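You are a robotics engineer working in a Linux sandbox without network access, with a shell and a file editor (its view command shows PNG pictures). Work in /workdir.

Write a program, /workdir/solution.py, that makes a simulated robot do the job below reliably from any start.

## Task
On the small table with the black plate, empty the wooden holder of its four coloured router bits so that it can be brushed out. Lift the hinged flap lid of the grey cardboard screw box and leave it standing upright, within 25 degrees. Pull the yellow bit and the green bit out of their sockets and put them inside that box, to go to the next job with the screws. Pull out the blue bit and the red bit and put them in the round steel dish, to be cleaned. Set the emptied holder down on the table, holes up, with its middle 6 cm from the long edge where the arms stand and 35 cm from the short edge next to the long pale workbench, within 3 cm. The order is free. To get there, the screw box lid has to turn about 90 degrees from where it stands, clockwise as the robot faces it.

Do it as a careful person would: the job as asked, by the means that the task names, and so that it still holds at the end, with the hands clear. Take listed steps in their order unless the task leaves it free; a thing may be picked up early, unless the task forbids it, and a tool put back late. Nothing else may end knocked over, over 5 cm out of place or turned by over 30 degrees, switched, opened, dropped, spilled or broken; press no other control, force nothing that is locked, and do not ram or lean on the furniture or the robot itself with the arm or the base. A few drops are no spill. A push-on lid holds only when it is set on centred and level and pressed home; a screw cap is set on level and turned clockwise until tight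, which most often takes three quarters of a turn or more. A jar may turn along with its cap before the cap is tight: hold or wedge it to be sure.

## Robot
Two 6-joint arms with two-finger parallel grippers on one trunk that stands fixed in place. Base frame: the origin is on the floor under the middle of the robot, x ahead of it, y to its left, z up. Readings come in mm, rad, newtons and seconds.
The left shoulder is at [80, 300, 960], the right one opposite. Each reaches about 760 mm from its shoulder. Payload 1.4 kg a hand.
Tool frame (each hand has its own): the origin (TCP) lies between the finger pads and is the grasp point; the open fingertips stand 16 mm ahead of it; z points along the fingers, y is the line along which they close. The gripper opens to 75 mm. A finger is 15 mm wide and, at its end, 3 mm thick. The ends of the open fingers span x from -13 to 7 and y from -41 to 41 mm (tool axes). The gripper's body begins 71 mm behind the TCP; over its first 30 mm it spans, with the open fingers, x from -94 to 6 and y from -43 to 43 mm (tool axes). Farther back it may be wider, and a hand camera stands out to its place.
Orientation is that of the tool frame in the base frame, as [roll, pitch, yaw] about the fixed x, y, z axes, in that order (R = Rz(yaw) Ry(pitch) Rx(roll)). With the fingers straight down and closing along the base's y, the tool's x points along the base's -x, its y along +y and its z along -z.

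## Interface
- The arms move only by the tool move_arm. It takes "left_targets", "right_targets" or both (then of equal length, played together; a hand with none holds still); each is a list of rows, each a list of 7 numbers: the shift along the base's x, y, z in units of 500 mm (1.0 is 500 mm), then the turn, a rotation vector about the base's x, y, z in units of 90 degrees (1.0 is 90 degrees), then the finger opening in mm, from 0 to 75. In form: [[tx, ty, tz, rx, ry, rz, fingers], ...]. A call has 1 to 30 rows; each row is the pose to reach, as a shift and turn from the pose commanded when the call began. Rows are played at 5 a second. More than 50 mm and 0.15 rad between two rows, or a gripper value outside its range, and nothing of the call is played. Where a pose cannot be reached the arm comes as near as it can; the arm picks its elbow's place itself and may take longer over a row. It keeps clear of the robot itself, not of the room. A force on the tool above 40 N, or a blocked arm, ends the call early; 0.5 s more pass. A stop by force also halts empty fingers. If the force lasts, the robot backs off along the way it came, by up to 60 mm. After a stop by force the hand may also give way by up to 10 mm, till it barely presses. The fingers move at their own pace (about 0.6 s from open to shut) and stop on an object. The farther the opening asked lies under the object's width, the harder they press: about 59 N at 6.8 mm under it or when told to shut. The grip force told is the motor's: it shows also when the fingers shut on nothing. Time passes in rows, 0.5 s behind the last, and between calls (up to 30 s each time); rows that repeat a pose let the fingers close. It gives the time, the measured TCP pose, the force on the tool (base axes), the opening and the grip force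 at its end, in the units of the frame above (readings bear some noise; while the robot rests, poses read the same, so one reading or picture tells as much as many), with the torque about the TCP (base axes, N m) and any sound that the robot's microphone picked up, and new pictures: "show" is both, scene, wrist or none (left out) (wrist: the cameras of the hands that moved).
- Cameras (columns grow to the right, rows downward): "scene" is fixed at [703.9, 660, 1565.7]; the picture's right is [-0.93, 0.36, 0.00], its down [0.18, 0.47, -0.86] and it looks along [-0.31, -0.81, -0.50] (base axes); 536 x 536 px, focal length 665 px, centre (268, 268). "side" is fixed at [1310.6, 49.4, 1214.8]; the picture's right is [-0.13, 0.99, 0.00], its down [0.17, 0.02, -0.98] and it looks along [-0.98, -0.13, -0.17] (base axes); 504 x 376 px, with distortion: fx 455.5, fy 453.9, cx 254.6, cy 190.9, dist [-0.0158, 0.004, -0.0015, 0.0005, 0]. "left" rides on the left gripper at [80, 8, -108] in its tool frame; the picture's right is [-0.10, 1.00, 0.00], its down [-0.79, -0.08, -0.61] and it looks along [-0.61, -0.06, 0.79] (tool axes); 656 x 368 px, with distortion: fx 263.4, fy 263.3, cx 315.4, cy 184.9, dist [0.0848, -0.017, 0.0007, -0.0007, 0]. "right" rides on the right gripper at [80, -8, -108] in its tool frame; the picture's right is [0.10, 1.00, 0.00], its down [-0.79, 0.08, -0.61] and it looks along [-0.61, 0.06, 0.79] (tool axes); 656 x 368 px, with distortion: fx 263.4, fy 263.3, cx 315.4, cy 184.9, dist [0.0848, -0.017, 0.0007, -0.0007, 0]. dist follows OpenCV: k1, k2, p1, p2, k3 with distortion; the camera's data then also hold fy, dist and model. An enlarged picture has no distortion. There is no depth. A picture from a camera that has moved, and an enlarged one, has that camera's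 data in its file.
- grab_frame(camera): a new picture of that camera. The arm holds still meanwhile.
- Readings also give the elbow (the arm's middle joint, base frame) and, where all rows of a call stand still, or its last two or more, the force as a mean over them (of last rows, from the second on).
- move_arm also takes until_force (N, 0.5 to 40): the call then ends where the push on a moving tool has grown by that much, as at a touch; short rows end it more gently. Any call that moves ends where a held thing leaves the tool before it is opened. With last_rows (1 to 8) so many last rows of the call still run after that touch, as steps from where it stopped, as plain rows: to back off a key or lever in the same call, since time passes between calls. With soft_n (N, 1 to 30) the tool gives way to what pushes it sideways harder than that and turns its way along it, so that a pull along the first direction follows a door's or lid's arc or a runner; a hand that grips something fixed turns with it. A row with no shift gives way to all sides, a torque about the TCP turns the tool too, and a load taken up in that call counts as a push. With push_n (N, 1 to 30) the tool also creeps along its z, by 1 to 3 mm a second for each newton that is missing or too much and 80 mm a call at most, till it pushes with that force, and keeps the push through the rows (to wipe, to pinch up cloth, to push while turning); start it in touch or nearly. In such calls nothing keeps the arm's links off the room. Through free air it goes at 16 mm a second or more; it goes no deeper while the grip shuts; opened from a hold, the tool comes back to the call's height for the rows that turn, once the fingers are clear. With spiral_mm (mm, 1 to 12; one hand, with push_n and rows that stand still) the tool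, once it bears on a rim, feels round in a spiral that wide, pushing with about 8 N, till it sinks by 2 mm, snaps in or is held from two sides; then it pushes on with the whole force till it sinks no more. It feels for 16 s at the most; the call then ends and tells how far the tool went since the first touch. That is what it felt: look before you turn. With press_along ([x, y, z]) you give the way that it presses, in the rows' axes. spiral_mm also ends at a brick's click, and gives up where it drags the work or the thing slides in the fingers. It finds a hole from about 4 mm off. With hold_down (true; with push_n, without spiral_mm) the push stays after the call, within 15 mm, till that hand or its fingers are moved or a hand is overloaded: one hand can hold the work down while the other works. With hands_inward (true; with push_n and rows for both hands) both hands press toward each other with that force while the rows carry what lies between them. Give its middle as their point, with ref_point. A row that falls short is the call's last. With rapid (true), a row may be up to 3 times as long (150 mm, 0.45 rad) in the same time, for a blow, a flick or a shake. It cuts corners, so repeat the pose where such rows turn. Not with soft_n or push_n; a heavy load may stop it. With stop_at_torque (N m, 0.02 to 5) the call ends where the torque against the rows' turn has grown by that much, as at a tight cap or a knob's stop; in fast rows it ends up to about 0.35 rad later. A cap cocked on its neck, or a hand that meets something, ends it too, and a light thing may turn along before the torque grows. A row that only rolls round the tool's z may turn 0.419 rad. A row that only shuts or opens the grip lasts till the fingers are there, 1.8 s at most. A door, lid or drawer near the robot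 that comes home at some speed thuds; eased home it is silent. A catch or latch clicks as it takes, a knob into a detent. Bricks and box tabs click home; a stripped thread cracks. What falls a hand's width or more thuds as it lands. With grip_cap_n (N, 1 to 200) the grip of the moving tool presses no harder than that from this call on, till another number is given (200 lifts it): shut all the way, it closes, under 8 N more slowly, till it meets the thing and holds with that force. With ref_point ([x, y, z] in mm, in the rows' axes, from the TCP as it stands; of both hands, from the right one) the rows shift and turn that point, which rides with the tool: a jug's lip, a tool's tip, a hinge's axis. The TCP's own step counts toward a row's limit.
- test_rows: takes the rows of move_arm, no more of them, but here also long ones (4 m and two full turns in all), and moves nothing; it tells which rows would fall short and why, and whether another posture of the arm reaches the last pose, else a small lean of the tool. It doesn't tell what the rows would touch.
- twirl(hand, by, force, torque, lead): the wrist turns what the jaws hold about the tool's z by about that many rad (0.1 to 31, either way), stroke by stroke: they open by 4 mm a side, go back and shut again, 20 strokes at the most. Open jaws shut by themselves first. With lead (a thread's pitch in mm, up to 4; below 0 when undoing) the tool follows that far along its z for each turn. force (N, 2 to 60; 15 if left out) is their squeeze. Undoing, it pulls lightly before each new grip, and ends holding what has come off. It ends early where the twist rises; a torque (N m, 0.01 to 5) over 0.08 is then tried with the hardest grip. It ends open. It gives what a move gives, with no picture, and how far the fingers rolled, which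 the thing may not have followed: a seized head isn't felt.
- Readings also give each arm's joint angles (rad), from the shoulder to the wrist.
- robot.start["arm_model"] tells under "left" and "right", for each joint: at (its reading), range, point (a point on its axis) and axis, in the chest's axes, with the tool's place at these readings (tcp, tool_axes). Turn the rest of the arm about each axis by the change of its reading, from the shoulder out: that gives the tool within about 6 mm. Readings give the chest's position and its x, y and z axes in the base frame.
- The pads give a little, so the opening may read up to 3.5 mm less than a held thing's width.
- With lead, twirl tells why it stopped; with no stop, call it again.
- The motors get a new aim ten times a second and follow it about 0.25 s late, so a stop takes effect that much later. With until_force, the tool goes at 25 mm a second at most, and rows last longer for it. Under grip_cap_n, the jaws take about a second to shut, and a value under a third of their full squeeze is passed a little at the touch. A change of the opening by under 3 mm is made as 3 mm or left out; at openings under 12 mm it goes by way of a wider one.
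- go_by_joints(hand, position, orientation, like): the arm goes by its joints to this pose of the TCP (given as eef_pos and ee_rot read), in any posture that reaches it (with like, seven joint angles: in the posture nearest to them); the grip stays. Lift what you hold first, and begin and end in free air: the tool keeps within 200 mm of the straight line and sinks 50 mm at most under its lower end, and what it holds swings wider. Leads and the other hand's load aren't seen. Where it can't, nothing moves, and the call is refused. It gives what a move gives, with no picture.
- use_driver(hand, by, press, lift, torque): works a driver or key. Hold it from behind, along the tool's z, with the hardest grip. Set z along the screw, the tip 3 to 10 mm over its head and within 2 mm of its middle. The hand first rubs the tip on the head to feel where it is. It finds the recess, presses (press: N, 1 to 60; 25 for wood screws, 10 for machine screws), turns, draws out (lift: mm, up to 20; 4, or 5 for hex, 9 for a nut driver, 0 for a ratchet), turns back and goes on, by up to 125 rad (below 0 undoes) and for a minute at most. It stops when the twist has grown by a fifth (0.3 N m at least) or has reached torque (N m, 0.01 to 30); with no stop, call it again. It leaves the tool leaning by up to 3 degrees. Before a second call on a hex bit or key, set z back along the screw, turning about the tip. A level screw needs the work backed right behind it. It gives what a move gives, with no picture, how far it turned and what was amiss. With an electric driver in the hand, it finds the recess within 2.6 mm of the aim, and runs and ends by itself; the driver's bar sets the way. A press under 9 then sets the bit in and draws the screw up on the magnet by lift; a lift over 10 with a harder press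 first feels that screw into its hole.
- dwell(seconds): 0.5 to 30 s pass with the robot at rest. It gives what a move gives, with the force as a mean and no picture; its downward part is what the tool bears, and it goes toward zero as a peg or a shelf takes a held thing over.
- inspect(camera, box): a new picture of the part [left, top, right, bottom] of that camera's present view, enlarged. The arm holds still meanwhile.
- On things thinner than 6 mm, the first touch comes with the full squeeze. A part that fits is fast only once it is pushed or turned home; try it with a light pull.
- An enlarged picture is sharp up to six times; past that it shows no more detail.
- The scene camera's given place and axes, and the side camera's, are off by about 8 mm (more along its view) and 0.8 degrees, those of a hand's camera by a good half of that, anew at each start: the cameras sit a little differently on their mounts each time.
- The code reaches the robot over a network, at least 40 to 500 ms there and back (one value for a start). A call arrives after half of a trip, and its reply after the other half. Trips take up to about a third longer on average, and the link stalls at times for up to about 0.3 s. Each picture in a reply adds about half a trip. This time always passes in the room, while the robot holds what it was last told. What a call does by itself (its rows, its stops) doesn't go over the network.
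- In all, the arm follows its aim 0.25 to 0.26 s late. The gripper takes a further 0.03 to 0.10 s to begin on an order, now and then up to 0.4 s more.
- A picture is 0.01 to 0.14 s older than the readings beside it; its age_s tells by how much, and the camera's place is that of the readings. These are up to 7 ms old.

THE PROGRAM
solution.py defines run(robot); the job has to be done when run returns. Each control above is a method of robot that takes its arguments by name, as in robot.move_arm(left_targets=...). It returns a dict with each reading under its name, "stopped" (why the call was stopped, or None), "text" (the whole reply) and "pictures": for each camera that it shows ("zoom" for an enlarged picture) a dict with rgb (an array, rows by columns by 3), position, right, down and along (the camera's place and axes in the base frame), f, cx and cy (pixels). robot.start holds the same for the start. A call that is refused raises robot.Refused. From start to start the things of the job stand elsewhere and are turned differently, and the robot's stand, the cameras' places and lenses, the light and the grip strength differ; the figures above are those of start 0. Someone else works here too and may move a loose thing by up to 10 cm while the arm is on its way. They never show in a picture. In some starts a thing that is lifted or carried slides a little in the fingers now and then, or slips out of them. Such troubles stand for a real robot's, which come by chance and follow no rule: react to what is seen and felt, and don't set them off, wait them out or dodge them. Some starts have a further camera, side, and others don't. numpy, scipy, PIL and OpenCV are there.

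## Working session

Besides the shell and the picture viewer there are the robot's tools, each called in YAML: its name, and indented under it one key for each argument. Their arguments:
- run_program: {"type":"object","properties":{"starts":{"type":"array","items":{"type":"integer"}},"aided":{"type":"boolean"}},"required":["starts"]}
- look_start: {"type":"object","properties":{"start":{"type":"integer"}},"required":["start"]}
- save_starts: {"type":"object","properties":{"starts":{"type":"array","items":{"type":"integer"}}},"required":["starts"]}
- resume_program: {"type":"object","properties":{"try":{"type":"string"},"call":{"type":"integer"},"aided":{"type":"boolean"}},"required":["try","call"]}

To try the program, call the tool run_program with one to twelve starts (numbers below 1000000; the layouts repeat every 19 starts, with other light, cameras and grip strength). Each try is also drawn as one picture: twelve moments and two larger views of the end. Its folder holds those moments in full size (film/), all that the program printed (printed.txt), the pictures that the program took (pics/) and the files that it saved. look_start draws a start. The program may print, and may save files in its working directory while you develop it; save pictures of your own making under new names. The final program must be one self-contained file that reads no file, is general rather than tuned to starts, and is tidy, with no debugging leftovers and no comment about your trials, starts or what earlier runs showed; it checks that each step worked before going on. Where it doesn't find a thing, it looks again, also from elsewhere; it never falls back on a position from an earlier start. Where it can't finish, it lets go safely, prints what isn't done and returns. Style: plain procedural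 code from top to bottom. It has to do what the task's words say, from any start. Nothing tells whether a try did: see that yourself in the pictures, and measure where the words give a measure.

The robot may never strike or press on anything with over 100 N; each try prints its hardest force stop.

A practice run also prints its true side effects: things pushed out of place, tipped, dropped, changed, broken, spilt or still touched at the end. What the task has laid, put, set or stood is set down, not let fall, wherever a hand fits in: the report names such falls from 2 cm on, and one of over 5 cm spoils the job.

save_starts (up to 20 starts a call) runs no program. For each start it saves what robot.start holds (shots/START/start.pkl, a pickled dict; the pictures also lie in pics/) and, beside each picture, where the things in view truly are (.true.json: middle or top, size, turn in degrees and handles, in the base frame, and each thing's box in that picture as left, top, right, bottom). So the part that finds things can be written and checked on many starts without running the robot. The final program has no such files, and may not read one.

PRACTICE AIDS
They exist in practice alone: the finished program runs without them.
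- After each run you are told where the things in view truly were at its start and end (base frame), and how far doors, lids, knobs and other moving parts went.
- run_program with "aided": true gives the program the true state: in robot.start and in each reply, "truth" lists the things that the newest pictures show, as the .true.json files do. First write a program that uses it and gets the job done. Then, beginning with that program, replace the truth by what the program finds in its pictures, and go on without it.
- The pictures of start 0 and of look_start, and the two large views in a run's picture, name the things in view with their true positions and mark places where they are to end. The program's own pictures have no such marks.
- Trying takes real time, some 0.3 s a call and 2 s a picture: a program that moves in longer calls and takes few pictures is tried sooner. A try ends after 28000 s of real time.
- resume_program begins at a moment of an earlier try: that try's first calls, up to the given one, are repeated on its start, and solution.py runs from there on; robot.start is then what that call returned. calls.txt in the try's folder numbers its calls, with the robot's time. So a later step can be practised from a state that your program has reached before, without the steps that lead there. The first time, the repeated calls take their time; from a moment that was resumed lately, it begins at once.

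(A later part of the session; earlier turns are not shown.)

```bash
cd /workdir && cat src/d_motion.py src/e_plan.py
```

```text
# ---------------------------------------------------------------- moving the arms

# How far each joint stays behind its command, by its friction.
FRICTION = np.array([4, 13, 10, 8, 4, 4]) / 1000
JOINT_ROOM = 0.05
LIMB_RADIUS = 39
# How far a held thing may slide between the pads on its way.
SLIDE = 20


def reach(arm, poses):
    """The joint readings at which the tool has these poses, and the room left to their limits."""
    joints = inverse(arm["hand"], arm["base"] @ poses) - arm["offsets"]
    return joints, np.minimum(joints - JOINT_LOW, JOINT_HIGH - joints).min(-1)


def pose_at(arm, joints):
    return np.linalg.inv(arm["base"]) @ forward(arm["hand"], joints + arm["offsets"])[0]


def tool_pose(arm):
    return pose_at(arm, arm["joints"])


def note(arm, reply):
    arm["joints"] = np.delete(reply[arm["hand"] + "_joint angles"], 2)
    arm["gap"] = reply[arm["hand"] + "_finger_gap"]


def recalibrate(arm, pose):
    """Fits the table's place and the joints' offsets to the poses at which the tool was seen."""
    arm["sightings"] = arm["sightings"][-15:] + [(arm["joints"], pose)]
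    joints, poses = map(np.array, zip(*arm["sightings"]))
    weights = np.append(np.ones(len(joints) - 1), 6)[:, None]
    spreads = np.array([10, 10, 10, 0.015, 0.015, 0.015, 0.01, 0.01, 0.01, 0.03, 0.03, 0.03])

    def misfit(numbers):
        change = numbers * spreads
        arm["base"] = arm["first base"] @ frame([*TABLE / 2, 0]) @ frame(change[:3], change[3:6]) @ frame([*-TABLE / 2, 0])
        arm["offsets"] = change[6:]
        expected = pose_at(arm, joints)
        errors = np.hstack([(expected - poses)[:, :3, 3] / 3, turn_between(poses, expected) / 0.015])
        return np.append(errors * weights, numbers)

    misfit(least_squares(misfit, np.zeros(12)).x)


def surroundings(arm, world, but=()):
    return obstacles(world, but) + CLUTTER + arm["neighbour"]


def clearance(arm, poses, balls, solids, enough, slack=0):
    """For each pose, how far the balls and the forearm keep from the solids and the table.

    The table counts as lower by the slack.
    """
    limb = forward(arm["hand"], inverse(arm["hand"], arm["base"] @ poses))[1]
    points = np.concatenate([apply(poses, balls[:, :3]), apply(np.linalg.inv(arm["base"]), limb)], -2)
    radii = np.append(balls[:, 3], np.full(limb.shape[-2], LIMB_RADIUS))
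    return np.minimum(distances(points, radii, solids, enough), points[..., 2] - radii + slack).min(-1)


def subdivide(arm, corners, step):
    """Joint angles along a way, so that the tool goes at most this many mm from one to the next.

    The steps are shorter where the elbow is stretched.
    """
    path = []
    for start, end in zip(corners, corners[1:]):
        joints = np.linspace(start, end, 21)
        poses = forward(arm["hand"], joints)[0]
        lengths = np.max([np.linalg.norm(np.diff(poses[:, :3, 3], axis=0), axis=1),
                          np.linalg.norm(turn_between(poses[:-1], poses[1:]), axis=1) * 320,
                          np.abs(np.diff(joints[:, 2])) * 250 / joints[1:, 2] ** 4], axis=0)
        covered = np.append(0, np.cumsum(lengths + 1e-6))
        marks = np.linspace(0, covered[-1], int(covered[-1] / step) + 2)[1:]
        path.extend(start + np.outer(np.interp(marks, covered, np.linspace(0, 1, 21)), end - start))


def play(robot, arm, commands):
    """Plays these joint angles as rows, and sees that the arm gets there with what it holds."""
    hand, commands = arm["hand"], subdivide(arm, [arm["command"], *commands], 45)
    for part in np.array_split(commands, (len(commands) + 21) // 22):
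        start, poses = forward(hand, arm["command"])[0], forward(hand, part)[0]
        rows = np.column_stack([(poses - start)[:, :3, 3] / 500, turn_between(start, poses) / (np.pi / 2),
                                np.full(len(part), arm["opening"])])
        reply = robot.move_arm(**{hand + "_targets": rows.tolist()})
        note(arm, reply)
        arm["command"] = part[-1]
        slipped = arm["load"] and arm["gap"] < 6
        if reply["stopped"]:
            arm["command"] = arm["joints"]
        if reply["stopped"] or slipped or np.abs(arm["joints"] - part[-1]).max() > 0.18:
            arm["target"] = arm["joints"]
            raise Trouble(f"the {hand} hand has lost its hold" if slipped else
                          f"the {hand} arm stopped short: {reply['stopped'] or 'it is held back'}")


def drive(robot, arm, corners, step):
    """Moves through these joint angles, leading each joint by as much as it will lag."""
    path = subdivide(arm, [arm["target"], *corners], step)
    lead, commands = arm["command"] - arm["target"], []
    for joints, change in zip(path, np.diff(path, axis=0, prepend=[arm["target"]])):
        lead = np.clip(lead + 6 * change, arm["sag"] - FRICTION, arm["sag"] + FRICTION)
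        commands.append(joints + lead)
    arm["target"] = path[-1]
    play(robot, arm, commands)
    arm["sag"] = arm["sag"] + 0.25 * np.clip(arm["target"] - arm["joints"], -0.04, 0.04)


def settle(robot, arm, tolerance):
    """Nudges the joints that have come to rest beside their target."""
    for nudges in range(4):
        miss = np.linalg.norm((pose_at(arm, arm["target"]) - tool_pose(arm))[:3, 3])
        if miss < tolerance or nudges == 3:
            break
        error = arm["target"] - arm["joints"]
        sense = np.sign(error)
        lag = sense * (arm["command"] - arm["joints"] - arm["sag"])
        lead = arm["sag"] + sense * np.clip(lag, FRICTION, 3.5 * FRICTION)
        play(robot, arm, [np.where(np.abs(error) > 0.0018, arm["target"] + lead, arm["command"])])
    if miss > 10:
        raise Trouble(f"the {arm['hand']} arm is held {miss:.0f} mm off its way")


def follow(robot, arm, poses, step=10):
    joints, room = reach(arm, np.asarray(poses))
    if room.min() < 0:
        raise Trouble("the way has got out of reach")
    drive(robot, arm, joints, step)


def set_fingers(robot, arm, opening):
    if opening != arm["opening"]:
        arm["opening"] = opening
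        play(robot, arm, [arm["command"]] * 3)


def hazards(arm, world):
    """What has to be kept apart on a way through the air, as (balls, solids, weight).

    What the hand holds may slide down, and a thing whose place is unsure may be anywhere near it.
    """
    balls, solids = hand_balls(max(arm["gap"], arm["opening"])), surroundings(arm, world, arm["load"][:1])
    pairs = []
    if arm["load"]:
        name, grip = arm["load"]
        pairs.append((load_balls(name, grip @ frame(-SLIDE * UP)), solids, 0.5))
        balls = np.vstack([balls, load_balls(name, grip)])
    for name in world["unsure"] & {*world["places"]} - {*arm["load"][:1]}:
        corners = np.concatenate([each for each, _ in obstacles(without(world, {*world["places"]} - {name}))])
        pairs.append((balls, [block(*zip(corners.min(0) - 100, corners.max(0) + [100, 100, 0]))], 0.1))
    return [(balls, solids, 1), *pairs]


def travel(robot, arm, world, goal):
    """Goes to these joint angles through free air, in as low an arch as clears all things."""
    def raised(joints, lift):
        straight, room = reach(arm, shifted(pose_at(arm, joints), lift * UP))
        if room > 0.02 and straight[2] > 0.95:
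            return straight
        return joints - np.array([0, lift / 500, 0, 0, 0, 0])

    def spare(poses, balls, solids, weight):
        gaps, places = clearance(arm, poses, balls, solids, 25), poses[:, :3, 3]
        wanted = [gaps[end] - 2 + 0.2 * np.linalg.norm(places - places[end], axis=1) for end in (0, -1)]
        return weight * (gaps - np.minimum(np.minimum(*wanted), 20)).min()

    start, arches, pairs = arm["target"], [], hazards(arm, world)
    for first, second in sorted(grid(*[(0, 30, 60, 100, 150)] * 2), key=sum):
        corners = [raised(start, first)] * bool(first) + [raised(goal, second)] * bool(second) + [goal]
        poses = pose_at(arm, np.vstack([start, subdivide(arm, [start, *corners], 12)]))
        arches.append((min(spare(poses, *pair) for pair in pairs), corners))
        if arches[-1][0] >= 0:
            break
    drive(robot, arm, max(arches, key=lambda arch: arch[0])[1], 32)


# ---------------------------------------------------------------- planning

# The point of the pads that takes a thing, in the tool's frame.
PAD = np.array([-3.0, 0.0, 3.0])
# The bounds of the tool's pitch, swing and roll.
ATTITUDES = [(0.1, 1.75), (-1.4, 1.4), (-2.0, 2.0)]


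def attitudes(arm, point, pitch, swing, roll):
    """The attitudes of the tool near a point."""
    x, y, _ = point - apply(np.linalg.inv(arm["base"]), [60, 300 * SIDE[arm["hand"]], 960])
    return attitude(np.arctan2(y, x) - 0.25 * np.sin(swing), pitch, swing, roll)


def at(turns, point, targets):
    """The attitudes, shifted so that the tool's own point lies at the targets."""
    return frame(targets - turns[..., :3, :3] @ point) @ turns


def lifted(poses, heights):
    return frame(np.multiply.outer(heights, UP)) @ poses


def judge(arm, ways, merits, tests, margin, keep):
    """The best few of many ways, each a row of tool poses: their numbers, merits and fitness.

    A test is (which poses, balls, solids, slack). A way loses merit for coming closer to a
    solid or the table than the margin, for bringing a joint near to its limit, and for
    stretching the elbow, which makes the arm unsteady.
    """
    joints, room = reach(arm, ways)
    room, stretch = room.min(-1) - JOINT_ROOM, np.maximum(1 - joints[..., 2].min(-1), 0)
    merits = merits - 20 * np.maximum(0.15 - room, 0) - 130 * stretch ** 2 + (300 * room - 30) * (room < 0)
    totals, gaps = np.full(len(ways), -np.inf), np.full(len(ways), float(margin))
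    for batch in np.array_split(np.argsort(-merits), len(ways) // 100 + 1):
        bar, totals[batch] = np.sort(totals)[-keep], merits[batch]
        for which, balls, solids, slack in tests:
            batch = batch[totals[batch] > bar]
            if len(batch):
                gaps[batch] = np.minimum(gaps[batch], clearance(
                    arm, ways[batch][:, which], balls, solids, margin, slack).min(-1))
                totals[batch] = merits[batch] - 30 * (1 - gaps[batch] / margin) ** 2 - 30 * (gaps[batch] < 0)
    best = np.argsort(-totals)[:keep]
    return best, totals[best], (gaps[best] > 0) & (room[best] > 0) & (totals[best] > -80)


def choose(arm, ways, merits, tests, margin):
    """The best of these ways as a plan, or None."""
    best, totals, fit = judge(arm, ways, merits, tests, margin, 1)
    return {"arm": arm, "way": ways[best[0]], "merit": totals[0]} if fit[0] else None


def optimise(arm, bounds, propose, tests, margin):
    """The best plan of those that propose(numbers) makes from numbers within the bounds, or None."""
    low, high = np.array(bounds, float).T
    numbers = RANDOM.uniform(low, high, (3000, len(low)))
    for spread, keep in ((0.06, 40), (0.05, 30), (0.04, 24), (0.03, 20), (0.02, 16), (0.01, 12), (0.01, 8)):
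        best = numbers[judge(arm, *propose(*numbers.T), tests, margin, keep)[0]]
        one, other = best[RANDOM.integers(0, keep, (2, 300))]
        scatter = RANDOM.normal(0, spread * (high - low), one.shape) + 0.5 * (one - other) * RANDOM.random((300, 1))
        numbers = np.vstack([best, np.clip(np.resize(best, scatter.shape) + scatter, low, high)])
    return choose(arm, *propose(*numbers.T), tests, margin)


def width_of(name):
    return 44.0 if name == "holder" else 2 * max(radius for _, radius in BITS[name]["head"])


def squared(name, grip):
    """A thing's pose in the tool's frame, once the closing pads have centred and squared it."""
    if name == "holder":
        grip = frame(turn=np.cross(grip[:3, 0], [0, np.sign(grip[1, 0]), 0])) @ grip
    return shifted(grip, [0, -apply(grip, (19 if name == "holder" else 48) * UP)[1], 0])


def plan_grips(arm, world, name):
    """The best way to grip a bit or the holder at each height and slant, best first.

    A loose bit may also be taken by its shank.
    """
    pose, plans = pose_of(world, name), []
    loose = name in BITS and name not in world["socketed"]
    floor = ground(without(world, [name]), pose[None, :3, 3])[0] * loose
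    walls = [body for body in surroundings(arm, world, [name]) if body[0][:, 2].max() > floor + 1]
    headings, leans = grid(range(0, 360, 6), [0]).T
    if name == "holder":
        headings, leans = grid((90, 270), range(-32, 33, 8)).T
        choices = grid([19], range(-60, 61, 10), [24])
    elif loose:
        choices = grid((46, 27, 10), range(-165, 166, 15), [15])
    else:
        choices = grid([BITS[name]["grip"]], range(15, 66, 10), [11])
    for height, slant, room in choices:
        width = 12 if loose and height < 40 else width_of(name)
        balls = hand_balls(width + room)
        grips = pose @ at(attitude(*map(np.radians, (headings, slant, leans))), PAD, height * UP)
        rise = np.maximum(floor + 1 - lowest(grips, balls[balls[:, 2] > 0]), 0)
        grips = lifted(grips, rise)
        ways = np.stack([lifted(grips @ frame([0, 0, -40]), 10), lifted(grips @ frame([0, 0, -20]), 5),
                         grips, lifted(grips, 20), lifted(grips, 48)], 1)
        awkward = (46 - height) / 6 if loose else abs(slant) / 30 + 0.7 * abs(leans)
        tests = [(slice(0, 3), balls, walls, 7), (slice(3, 5), hand_balls(width), walls, 0)]
        plan = choose(arm, ways, np.where(rise < 14, -rise - awkward, -np.inf), tests, 7)
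        if plan:
            plans.append({**plan, "thing": name, "key": 2, "opening": width + room})
    return sorted(plans, key=lambda plan: -plan["merit"])


def plan_laying(arm, world, colour, grip, goal):
    """The best way to lay a bit, held in this grip, into the dish or the box, or on the table.

    It is let go as low as the hand allows, and leaning to a side where it has room to lie down.
    """
    floor, rim, spots = {"dish": (DISH_FLOOR, DISH_HEIGHT, [(-20, 20), (-20, 20)]),
                         "box": (SCREW_LEVEL, BOX_HEIGHT, [(-32, 32), (-18, 18)]),
                         "table": (0, 0, [(110, 280), (150, 450)])}[goal]
    middle, length = np.mean(spots, axis=1), BITS[colour]["head"][-1][0]
    pose, opening = pose_of(world, goal), width_of(colour) + 12
    load, balls = load_balls(colour, grip), hand_balls(opening)

    def propose(pitch, swing, roll, x, y, extra):
        turns = attitudes(arm, apply(pose, [*middle, 0]), pitch, swing, roll)
        ends = at(turns, apply(grip, 32 * UP), apply(pose, np.column_stack([x, y, 0 * x])))
        low = np.minimum(lowest(ends, load), lowest(ends, balls[balls[:, 2] > 0]) - 3)
        ends = lifted(ends, floor + 2 - low + np.maximum(extra, 0))
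        fall = apply(ends, apply(grip, 38 * UP))[:, 2] - floor - 9
        rise = np.maximum(rim + 12 - lowest(ends, load), 30)
        merits = -0.25 * fall - 0.6 * np.maximum(fall - 16, 0) - 20 * np.maximum(fall - 40, 0)
        lean, foot = np.moveaxis((np.linalg.inv(pose) @ ends @ grip)[:, :2, 2:], -1, 0)
        overhang = np.abs(foot + length * unit(lean) - middle) - np.ptp(spots, axis=1) / 2 - 19
        merits -= 0.4 * overhang.clip(0, 30).max(1) + 60 * np.maximum(0.3 - np.linalg.norm(lean, axis=1), 0)
        return (np.stack([lifted(ends, share * rise) for share in (1, 0.6, 0.3, 0)], 1),
                merits - 0.05 * np.hypot(x - middle[0], y - middle[1]))

    walls = [body for body in surroundings(arm, world, [colour]) if body[0][:, 2].max() > floor + 1]
    tests = [([3], load, walls, 10), ([3], balls, walls, 10), (slice(0, 3), np.vstack([load, balls]), walls, 10)]
    plan = optimise(arm, [*ATTITUDES, *spots, (-10, 28)], propose, tests, 9)
    return plan and {**plan, "thing": goal, "key": 3, "opening": opening}


def plan_standing(arm, world, grip, spots):
    """The best way to stand the holder, held in this grip, on one of these spots."""
    spot, heading = (np.array(each) for each in zip(*itertools.product(spots, np.radians(range(-180, 180, 5)))))
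    ends = frame(np.pad(spot, [(0, 0), (0, 1)]), np.outer(heading, UP)) @ np.linalg.inv(grip)
    ways = np.stack([lifted(ends, height) for height in (35, 15, 5, 0)], 1)
    turned = np.degrees(np.arccos(np.cos(heading - world["places"]["holder"][2])))
    merits = -0.1 * turned - 10 * (turned > 22) - np.hypot(*(spot - HOLDER_GOAL).T) ** 0.7
    solids = surroundings(arm, world, ["holder"])
    tests = [(slice(0, 4), hand_balls(68), solids, 6), ([3], load_balls("holder", grip), solids, 10)]
    plan = choose(arm, ways, merits, tests, 8)
    return plan and {**plan, "thing": "table", "key": 3, "opening": 68}


def plan_put(arm, world, name, grip):
    if name == "holder":
        return plan_standing(arm, world, grip, HOLDER_GOAL + grid((0, -9), (0, -9, 9)))
    return plan_laying(arm, world, name, grip, BITS[name]["goal"])


def plan_taking(arms, world, name, plan_use):
    """The grip, by either arm, with which a thing is best taken up for what plan_use plans."""
    best, best_merit = None, -np.inf
    for arm, handicap in zip(arms, (0, 8)):
        for plan in plan_grips(arm, world, name)[:6]:
            if plan["merit"] - handicap - 3 > best_merit:
                grip = squared(name, np.linalg.inv(plan["way"][2]) @ pose_of(world, name))
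                use = plan_use(arm, world, name, grip)
                if use and plan["merit"] + use["merit"] - handicap > best_merit:
                    best, best_merit = plan, plan["merit"] + use["merit"] - handicap
    return best


def plan_push(arm, world, tip, pusher, rest, opening):
    """The best way to push the lid upright with the balls of a pusher that ends in this tip."""
    place, balls = world["places"]["box"], np.vstack([pusher, rest])
    sense = np.sign(UPRIGHT - place[3])
    angles = np.linspace(place[3], UPRIGHT + 0.07 * sense, int(abs(UPRIGHT - place[3]) / 0.2) + 3)
    lids = np.array([parts(world, "box", [*place[:3], angle])[1][1] for angle in angles])

    def propose(pitch, swing, roll, across, hook, entry):
        turns, way, sinks = attitudes(arm, lids[0, :3, 3], pitch, swing, roll), [], []
        edge = LID_LENGTH - np.interp(across, [-40, -20, -12, 0, 12], [3.5, 0, 0, 6, 0])
        for lid, share in zip(lids, np.clip(angles / 0.6, 0, 1)):
            depth = hook + share * (22 - hook)
            tips = at(turns, tip, apply(lid, np.column_stack([edge - depth, across, 0 * edge])))
            along, aside, above = np.moveaxis(apply(np.linalg.inv(lid) @ tips, pusher[:, :3]), -1, 0)
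            under = (along - pusher[:, 3] < LID_LENGTH) & (along > -20) & (np.abs(aside) - pusher[:, 3] < 42)
            sinks.append(np.where(under, sense * above + pusher[:, 3], 0).max(-1))
            way.append(frame(np.outer(-sense * sinks[-1], lid[:3, 2])) @ tips)
        start, back = shifted(way[0], -7 * sense * lids[0, :3, 2]), shifted(way[-1], -15 * sense * lids[-1, :3, 2])
        before = frame(np.outer(hook + 10, lids[0, :3, 0])) @ start
        outside = frame(28 * (np.outer(np.cos(entry), lids[0, :3, 0]) + np.outer(np.sin(entry), UP))) @ before
        merits = -0.3 * sinks[0] - 0.15 * np.max(sinks, axis=0) - 0.15 * (16 - hook) ** 2 - 0.002 * across ** 2
        return np.stack([outside, before, start, *way, back, shifted(back, 35 * lids[-1, :3, 0])], 1), merits

    solids = surroundings(arm, world, ["lid"])
    tests = [([2], balls, solids, 0), ([0], balls + [0, 0, 0, 6], surroundings(arm, world), 0),
             (slice(1, None), balls, solids, 0)]
    tests += [([index], rest, moved(lid, SHAPES["lid"]["solids"]), 0)
              for index, lid in enumerate([lids[0], lids[0], *lids, lids[-1], lids[-1]], 1)]
    plan = optimise(arm, [*ATTITUDES, (-32, 32), (7, 16), (0, 1.2)], propose, tests, 8)
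    return plan and {**plan, "thing": "box", "key": 2, "opening": opening}


def plan_finger_push(arm, world):
    """The best way to push the lid upright with the shut fingers, or with one of the open ones."""
    plans = []
    for opening, side in ((0, 0), (70, -1), (70, 1)):
        balls = hand_balls(opening)
        pushing = (balls[:, 2] > -60) & (side * balls[:, 1] >= 0)
        tip = np.array([1, side * opening / 2, 16])
        plans.append(plan_push(arm, world, tip, balls[pushing], balls[~pushing], opening))
    return max(filter(None, plans), key=lambda plan: plan["merit"], default=None)


def plan_shank_push(arm, world, colour, grip):
    """The best way to push the lid upright with the shank of a bit that is held in this grip."""
    gone = {**without(world, [colour]), "socketed": [each for each in world["socketed"] if each != colour]}
    return plan_push(arm, gone, grip[:3, 3], load_balls(colour, grip), hand_balls(width_of(colour)), 0)


def choose_in_air(arm, world, poses, merits, margin):
    """The joint angles for the best of these poses that is clear of all things, or None."""
    tests = [([0], balls, solids, 0) for balls, solids, _ in hazards(arm, world)]
    plan = choose(arm, poses[:, None], merits, tests, margin)
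    return plan and reach(arm, plan["way"][0])[0]


def plan_close_view(arm, world, pose):
    """A pose in free air near this one, from which the hand's camera sees where the fingers go."""
    back, aside, rise = grid((30, 55, 80, 110, 140), (0, 20, 45), (0, 20, 45, 75)).T
    poses = lifted(pose @ frame(np.column_stack([aside, 0 * back, -back])), rise)
    x, y, z = apply(np.linalg.inv(poses @ arm["mount"]), apply(pose, PAD)).T
    merits = -40 * np.abs(y / z + 0.25) - 5 * np.abs(x / z) - (back + aside + rise) / 25
    return choose_in_air(arm, world, poses, merits, 25)


def plan_overview(arm, world, point):
    """A pose well above the things, from which the hand's camera looks steeply at a point.

    The box's lid is not looked at edge-on. The holder, if held, is kept level and looked past.
    """
    turns = attitudes(arm, point, *np.radians(grid(range(10, 81, 10), range(-40, 41, 20), range(-90, 91, 30))).T)
    holds_holder = arm["load"][:1] == ("holder",)
    sight = unit(np.array([0.6 * holds_holder, -0.3, 1]))
    poses = np.concatenate([at(turns, apply(arm["mount"], distance * sight), point) for distance in (280, 330)])
    steepness = -(poses @ arm["mount"])[:, 2, :3] @ sight
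    eyes = (poses @ arm["mount"])[:, :3, 3]
    blind = hidden(np.tile(point, (len(poses), 1)), eyes, obstacles(world))
    effort = np.abs(reach(arm, poses)[0] - arm["target"]).max(1)
    merits = 10 * steepness - 5 * blind - effort + RANDOM.random(len(poses))
    if "box" in world["places"] and over(world, "box", [point])[0]:
        lid = pose_of(world, "lid")
        merits += 12 * np.minimum(np.abs(unit(eyes - lid[:3, 3]) @ lid[:3, 2]), 0.4)
    if holds_holder:
        merits += 15 * (poses @ arm["load"][1])[:, 2, 2]
    return choose_in_air(arm, world, poses, merits, 60)
```

```bash
cd /workdir && cat src/f_look.py
```

```text
# ---------------------------------------------------------------- keeping track of the things

# How far a fit may change each number of a thing's place, and the match that counts as found.
SPREADS = {"box": (4, 4, 0.05, 0.05), "holder": (4, 4, 0.05), "dish": (4, 4, 0.001),
           **dict.fromkeys(BITS, (4, 4, 0.12, 1, 0.05))}
FOUND = 0.5


def called(name):
    return f"the {name} bit" if name in BITS else f"the {name}"


def scene_view(robot, world, place=None):
    """A new picture from the scene camera; with a place, an enlarged one of what is around it."""
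    known = world["scene"]
    if place is None:
        picture = robot.grab_frame(camera="scene")["pictures"]["scene"]
    else:
        size, point = np.array(known["seen"].shape[::-1]), np.array([place[0], place[1], 50])
        half = size * min(135 * known["f"] / np.linalg.norm(known["pose"][:3, 3] - point) / size[1], 0.5)
        middle = np.clip(project(known, point), half, size - half)
        box = [int(value) for value in (*(middle - half), *(middle + half))]
        picture = robot.inspect(camera="scene", box=box)["pictures"]["zoom"]
    view = make_view(picture, np.linalg.inv(world["table"]) @ camera_pose(picture))
    view["white"] = known["white"]
    balance(view, world)
    return view


def colour_spots(view, world, colour):
    """The spots where a lying bit's head would show as this colour does, likeliest first."""
    xs, ys = np.arange(0, TABLE[0], 4), np.arange(0, TABLE[1], 4)
    spots = grid(xs, ys, [9])
    spots[:, 2] += ground(world, spots)
    shade = colour_maps(cv2.GaussianBlur(view["image"], (0, 0), 0.8), view["white"])[colour]
    strength = sample(shade, project(view, spots).reshape(len(xs), len(ys), 2)).ravel()
    strength[strength > 0] *= visible(view, spots[strength > 0], obstacles(without(world, [colour])))
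    strength = cv2.GaussianBlur(strength.reshape(len(xs), len(ys)), (0, 0), 1.2)
    peaks = ((strength == cv2.dilate(strength, np.ones((9, 9)))) & (strength > 0.15)).ravel()
    return spots[peaks][np.argsort(-strength.ravel()[peaks])][:4]


def in_goal(world, colour, points):
    """Whether one of these points lies down in the dish or the box that a bit belongs in."""
    return (over(world, BITS[colour]["goal"], points) & (points[:, 2] < BOX_HEIGHT)).any()


def shows_in_goal(view, world, colour):
    return in_goal(world, colour, colour_spots(view, world, colour))


def shows_in_socket(view, world, colour):
    whole = {**without(world, [colour]), "socketed": [*world["socketed"], colour]}
    points = apply(pose_of(whole, colour), SHAPES[colour]["patches"][colour])
    points = points[visible(view, points, obstacles(whole))]
    if len(points) < 4:
        return False
    return colour_maps(sample(view["image"], project(view, points)[None]), view["white"])[colour].mean() > 0.25


def stances(world, name, spot):
    """What the numbers after a thing's heading may be: a bit's height and tilt, the lid's angle."""
    if name in BITS:
        floor = ground(without(world, [name]), [spot])[0]
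        return [(floor + height, tilt) for height, tilt in resting_poses(name)]
    if name == "box":
        lid = world["places"][name][3] if name in world["places"] else 0
        return [(angle,) for angle in np.linspace(lid, 0, round(abs(lid) / 0.8) + 1)]
    return [()]


def guesses(world, name, spots, step, stances):
    """Places of a thing on these spots, in these stances, turned every way that it can be."""
    last = world["places"][name][2] if name in world["places"] else 0
    span = {"dish": step, "holder": np.pi}.get(name, 2 * np.pi)
    turns = last + (np.arange(0, span, step) + span / 2) % span - span / 2
    return [np.array([*spot[:2], turn, *stance]) for spot in spots for turn in turns for stance in stances]


def credit(view, world, name, place):
    """How likely a thing is to have got to a place, from 0 to 1.

    It has to be on the table and mostly in the picture, and not far from how it last stood.
    """
    edges = np.concatenate([apply(pose, SHAPES[part]["edges"][:, :3]) for part, pose in parts(world, name, place)])
    belief = min(in_picture(view, edges).mean() + 0.4, 1) * np.all(np.abs(place[:2] - TABLE / 2) < TABLE / 2)
    if name in world["places"] and name not in BITS:
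        change = place - world["places"][name]
        shift = np.hypot(*change[:2])
        belief = 1 if shift < 10 else belief * (0.96 - max(shift - 110, 0) / 1000)
        belief *= 1 - 0.06 * np.abs(change[2:]).sum()
    return belief


def fit(view, world, name, place):
    """Fits a thing to the picture, beginning at a place: how well it matches, and where it is."""
    trial = {**world, "places": {**world["places"], name: place}}
    fitted, matches = refine(dict(view), trial, (0.01, 1e-5), {name: SPREADS[name]}, (8, 5, 3, 2))
    match, place = matches.get(name, [0])[0], fitted[name]
    stayed = name in world["places"] and np.hypot(*(place - world["places"][name])[:2]) < 10
    if name == "box" and ("lid" in matches or stayed):
        match = min(match, matches.get("lid", [0])[0] + 0.05)
    return match * credit(view, world, name, place), place


def adopt(world, name, fits):
    """Takes the best of these fits as a thing's place, if it is good enough."""
    match, place = max(fits, key=lambda each: each[0], default=(0, None))
    if match > FOUND:
        world["places"][name] = place
    return match > FOUND


def fit_lid(view, world):
    """Finds the angle of the lid, whatever it is, on a box that stands where it stood."""
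    places = [np.append(world["places"]["box"][:3], angle) for angle in np.arange(0, 2.65, 0.04)]
    return adopt(world, "box", [fit(view, world, "box", each) for each in search(view, world, "box", places, 4, 2)])


def find_in(view, world, name, enlarge=None):
    """Looks for a thing all over the table, then closer at the likeliest spots."""
    if name in BITS:
        candidates = colour_spots(view, world, name)
    else:
        pitch = 150 if enlarge else 75
        spots = grid(np.arange(pitch / 2, TABLE[0], pitch), np.arange(pitch / 2, TABLE[1], pitch), [30])
        known = [world["places"][name]] if name in world["places"] else []
        for place in known:
            spots = spots[np.hypot(*(spots[:, :2] - place[:2]).T) < 110 + pitch]
        spots = spots if enlarge else spots[in_picture(view, spots)]
        places = guesses(world, name, spots, 0.175, stances(world, name, None))
        candidates = search(view, world, name, places, pitch / 2, 4) + known
    fits = []
    for spot in candidates:
        close = enlarge(spot) if enlarge else view
        for stance in stances(world, name, spot):
            places = search(close, world, name, guesses(world, name, [spot], 0.08, [stance]), 28, 2)
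            fits += [fit(close, world, name, place) for place in places]
        if max(match for match, _ in fits) > FOUND + 0.1:
            break
    return adopt(world, name, fits)


def find_in_scene(robot, world, name):
    return find_in(scene_view(robot, world), world, name, lambda place: scene_view(robot, world, place))


def register(view, world, expected, doubt):
    """Fits a hand camera's pose and the things' places; gives the mean match first."""
    view["pose"] = expected
    balance(view, world)
    aim(view, world, 4 * doubt, 0.014 * doubt, (8, 4, 4, 4, 2, 2, 1) if doubt > 1 else (4, 4, 2, 2, 1))
    balance(view, world)
    places, matches = refine(view, world, (6, 0.02), {name: SPREADS[name] for name in world["places"]})
    match, count = np.array([(0, 3), *(matches[name] for name in matches if name != "lid")]).T
    return np.average(match, weights=count), view["pose"], places, matches


def hand_view(robot, arm, world):
    """A new picture from a hand's camera, without the hand and what it is now seen to hold."""
    picture = robot.grab_frame(camera=arm["hand"])["pictures"][arm["hand"]]
    if arm["mount match"] < 0.75:
        mount, match = find_mount(picture, arm)
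        if match > arm["mount match"]:
            arm["mount"], arm["mount match"] = mount, match
    view = make_view(picture, tool_pose(arm) @ arm["mount"])
    mask_out(view, moved(tool_pose(arm), hand_solids(arm["gap"])))
    if arm["load"]:
        name, grip = arm["load"]
        balance(view, world)
        arm["load"] = name, find_grip({**view, "pose": arm["mount"]}, name, grip)
        mask_out(view, moved(tool_pose(arm) @ arm["load"][1], SHAPES[name]["solids"]))
    return view


def look(robot, arm, world):
    """Takes a picture with a hand's camera, and learns from it where the hand and the things are.

    Things that are missing from their places are noted as unsure. Returns the view, or None if
    it made no sense, and the names of the things that it shows.
    """
    view = hand_view(robot, arm, world)
    standing, expected = without(world, arm["load"][:1]), view["pose"]
    doubt = 1 if arm["sightings"] else 3
    fits = [register(view, standing, expected, doubt)]
    first = {name: each for name, each in fits[0][3].items() if name != "lid"}
    if any(match < FOUND for match, _ in first.values()):
        fits += [register(view, without(standing, [name]), expected, doubt) for name in first if name != "table"]
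    mean, view["pose"], places, matches = max(fits, key=lambda each: each[0])
    if mean < FOUND - 0.03:
        return None, set()
    recalibrate(arm, view["pose"] @ np.linalg.inv(arm["mount"]))
    seen = {name for name, (match, _) in matches.items() if match > FOUND}
    world["places"].update({name: place for name, place in places.items() if name in seen})
    for name, (match, count) in first.items():
        if name != "table" and (count >= 35 or name in BITS):
            if name in seen:
                world["unsure"].discard(name)
            elif match < FOUND - 0.05 or name not in matches:
                world["unsure"].add(name)
    return view, seen


def look_at(robot, arm, world, point):
    """Looks at a point from well above."""
    viewpoint = plan_overview(arm, world, np.array(point, float))
    if viewpoint is None:
        return None, set()
    travel(robot, arm, world, viewpoint)
    return look(robot, arm, world)


def views_from_above(robot, arm, world, near):
    """Views of the whole table from a hand's camera, beginning near a place."""
    spots = grid((130, 320), (110, 290, 470))
    for spot in [near, *sorted(spots, key=lambda spot: np.hypot(*(spot - near)))]:
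        view, _ = look_at(robot, arm, world, [*spot, 20])
        if view is not None:
            yield view


def find(robot, arm, world, name):
    """Finds a thing anew, from the scene camera or else from above."""
    near = world["places"].get(name, TABLE / 2)[:2]
    if not (find_in_scene(robot, world, name)
            or any(find_in(view, world, name) for view in views_from_above(robot, arm, world, near))):
        world["unsure"].discard(name)
        raise Trouble(f"{called(name)} was not found")


def confirm(robot, arm, world, name):
    """Looks at a thing from above, and finds it anew, till it is seen where it is taken to be."""
    before = dict(world["places"])
    world["unsure"].add(name)
    for tries in range(4):
        if name in world["places"]:
            view, _ = look_at(robot, arm, world, [*world["places"][name][:2], 30])
            if name not in world["unsure"]:
                return
            world["places"][name] = before.get(name, world["places"][name])
            if view is not None and tries != 1 and (
                    name == "box" and fit_lid(view, world) or find_in(view, world, name)):
                continue
        find(robot, arm, world, name)
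    world["unsure"].discard(name)


def find_bit(robot, arm, world, colour, near):
    """Finds a bit in its socket, in its goal or lying about, and says whether it did."""
    world["places"].pop(colour, None)
    world["unsure"].discard(colour)
    if colour in world["socketed"]:
        world["socketed"].remove(colour)
    for view in views_from_above(robot, arm, world, near):
        if shows_in_socket(view, world, colour):
            world["socketed"].append(colour)
            return True
        if shows_in_goal(view, world, colour):
            world["done"].add(colour)
            return True
        if find_in(view, world, colour):
            break
    else:
        if not find_in_scene(robot, world, colour):
            return False
    if in_goal(world, colour, apply(pose_of(world, colour), [BIT_MIDDLE])):
        del world["places"][colour]
        world["done"].add(colour)
    return True


def survey(robot):
    """Finds the table in the scene camera's picture, and what can be seen of the things on it."""
    world = {"places": {}, "socketed": list(BITS), "unsure": {"box", "dish", "holder"}, "done": set()}
    picture = robot.start["pictures"]["scene"]
    for _ in range(3):
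        view = world["scene"] = make_view(picture, camera_pose(picture))
        view["pose"] = np.linalg.inv(search_table(view)) @ view["pose"]
        balance(view, world)
        aim(view, world, 12, 0.015, (4, 2, 2, 1, 1))
        if refine(view, world, (15, 0.02), {})[1].get("table", [0])[0] > FOUND - 0.05:
            break
        picture = robot.grab_frame(camera="scene")["pictures"]["scene"]
    else:
        raise Trouble("the table was not found")
    world["table"] = camera_pose(picture) @ np.linalg.inv(view["pose"])
    for name in ("dish", "holder", "box"):
        find_in_scene(robot, world, name)
    return world
```

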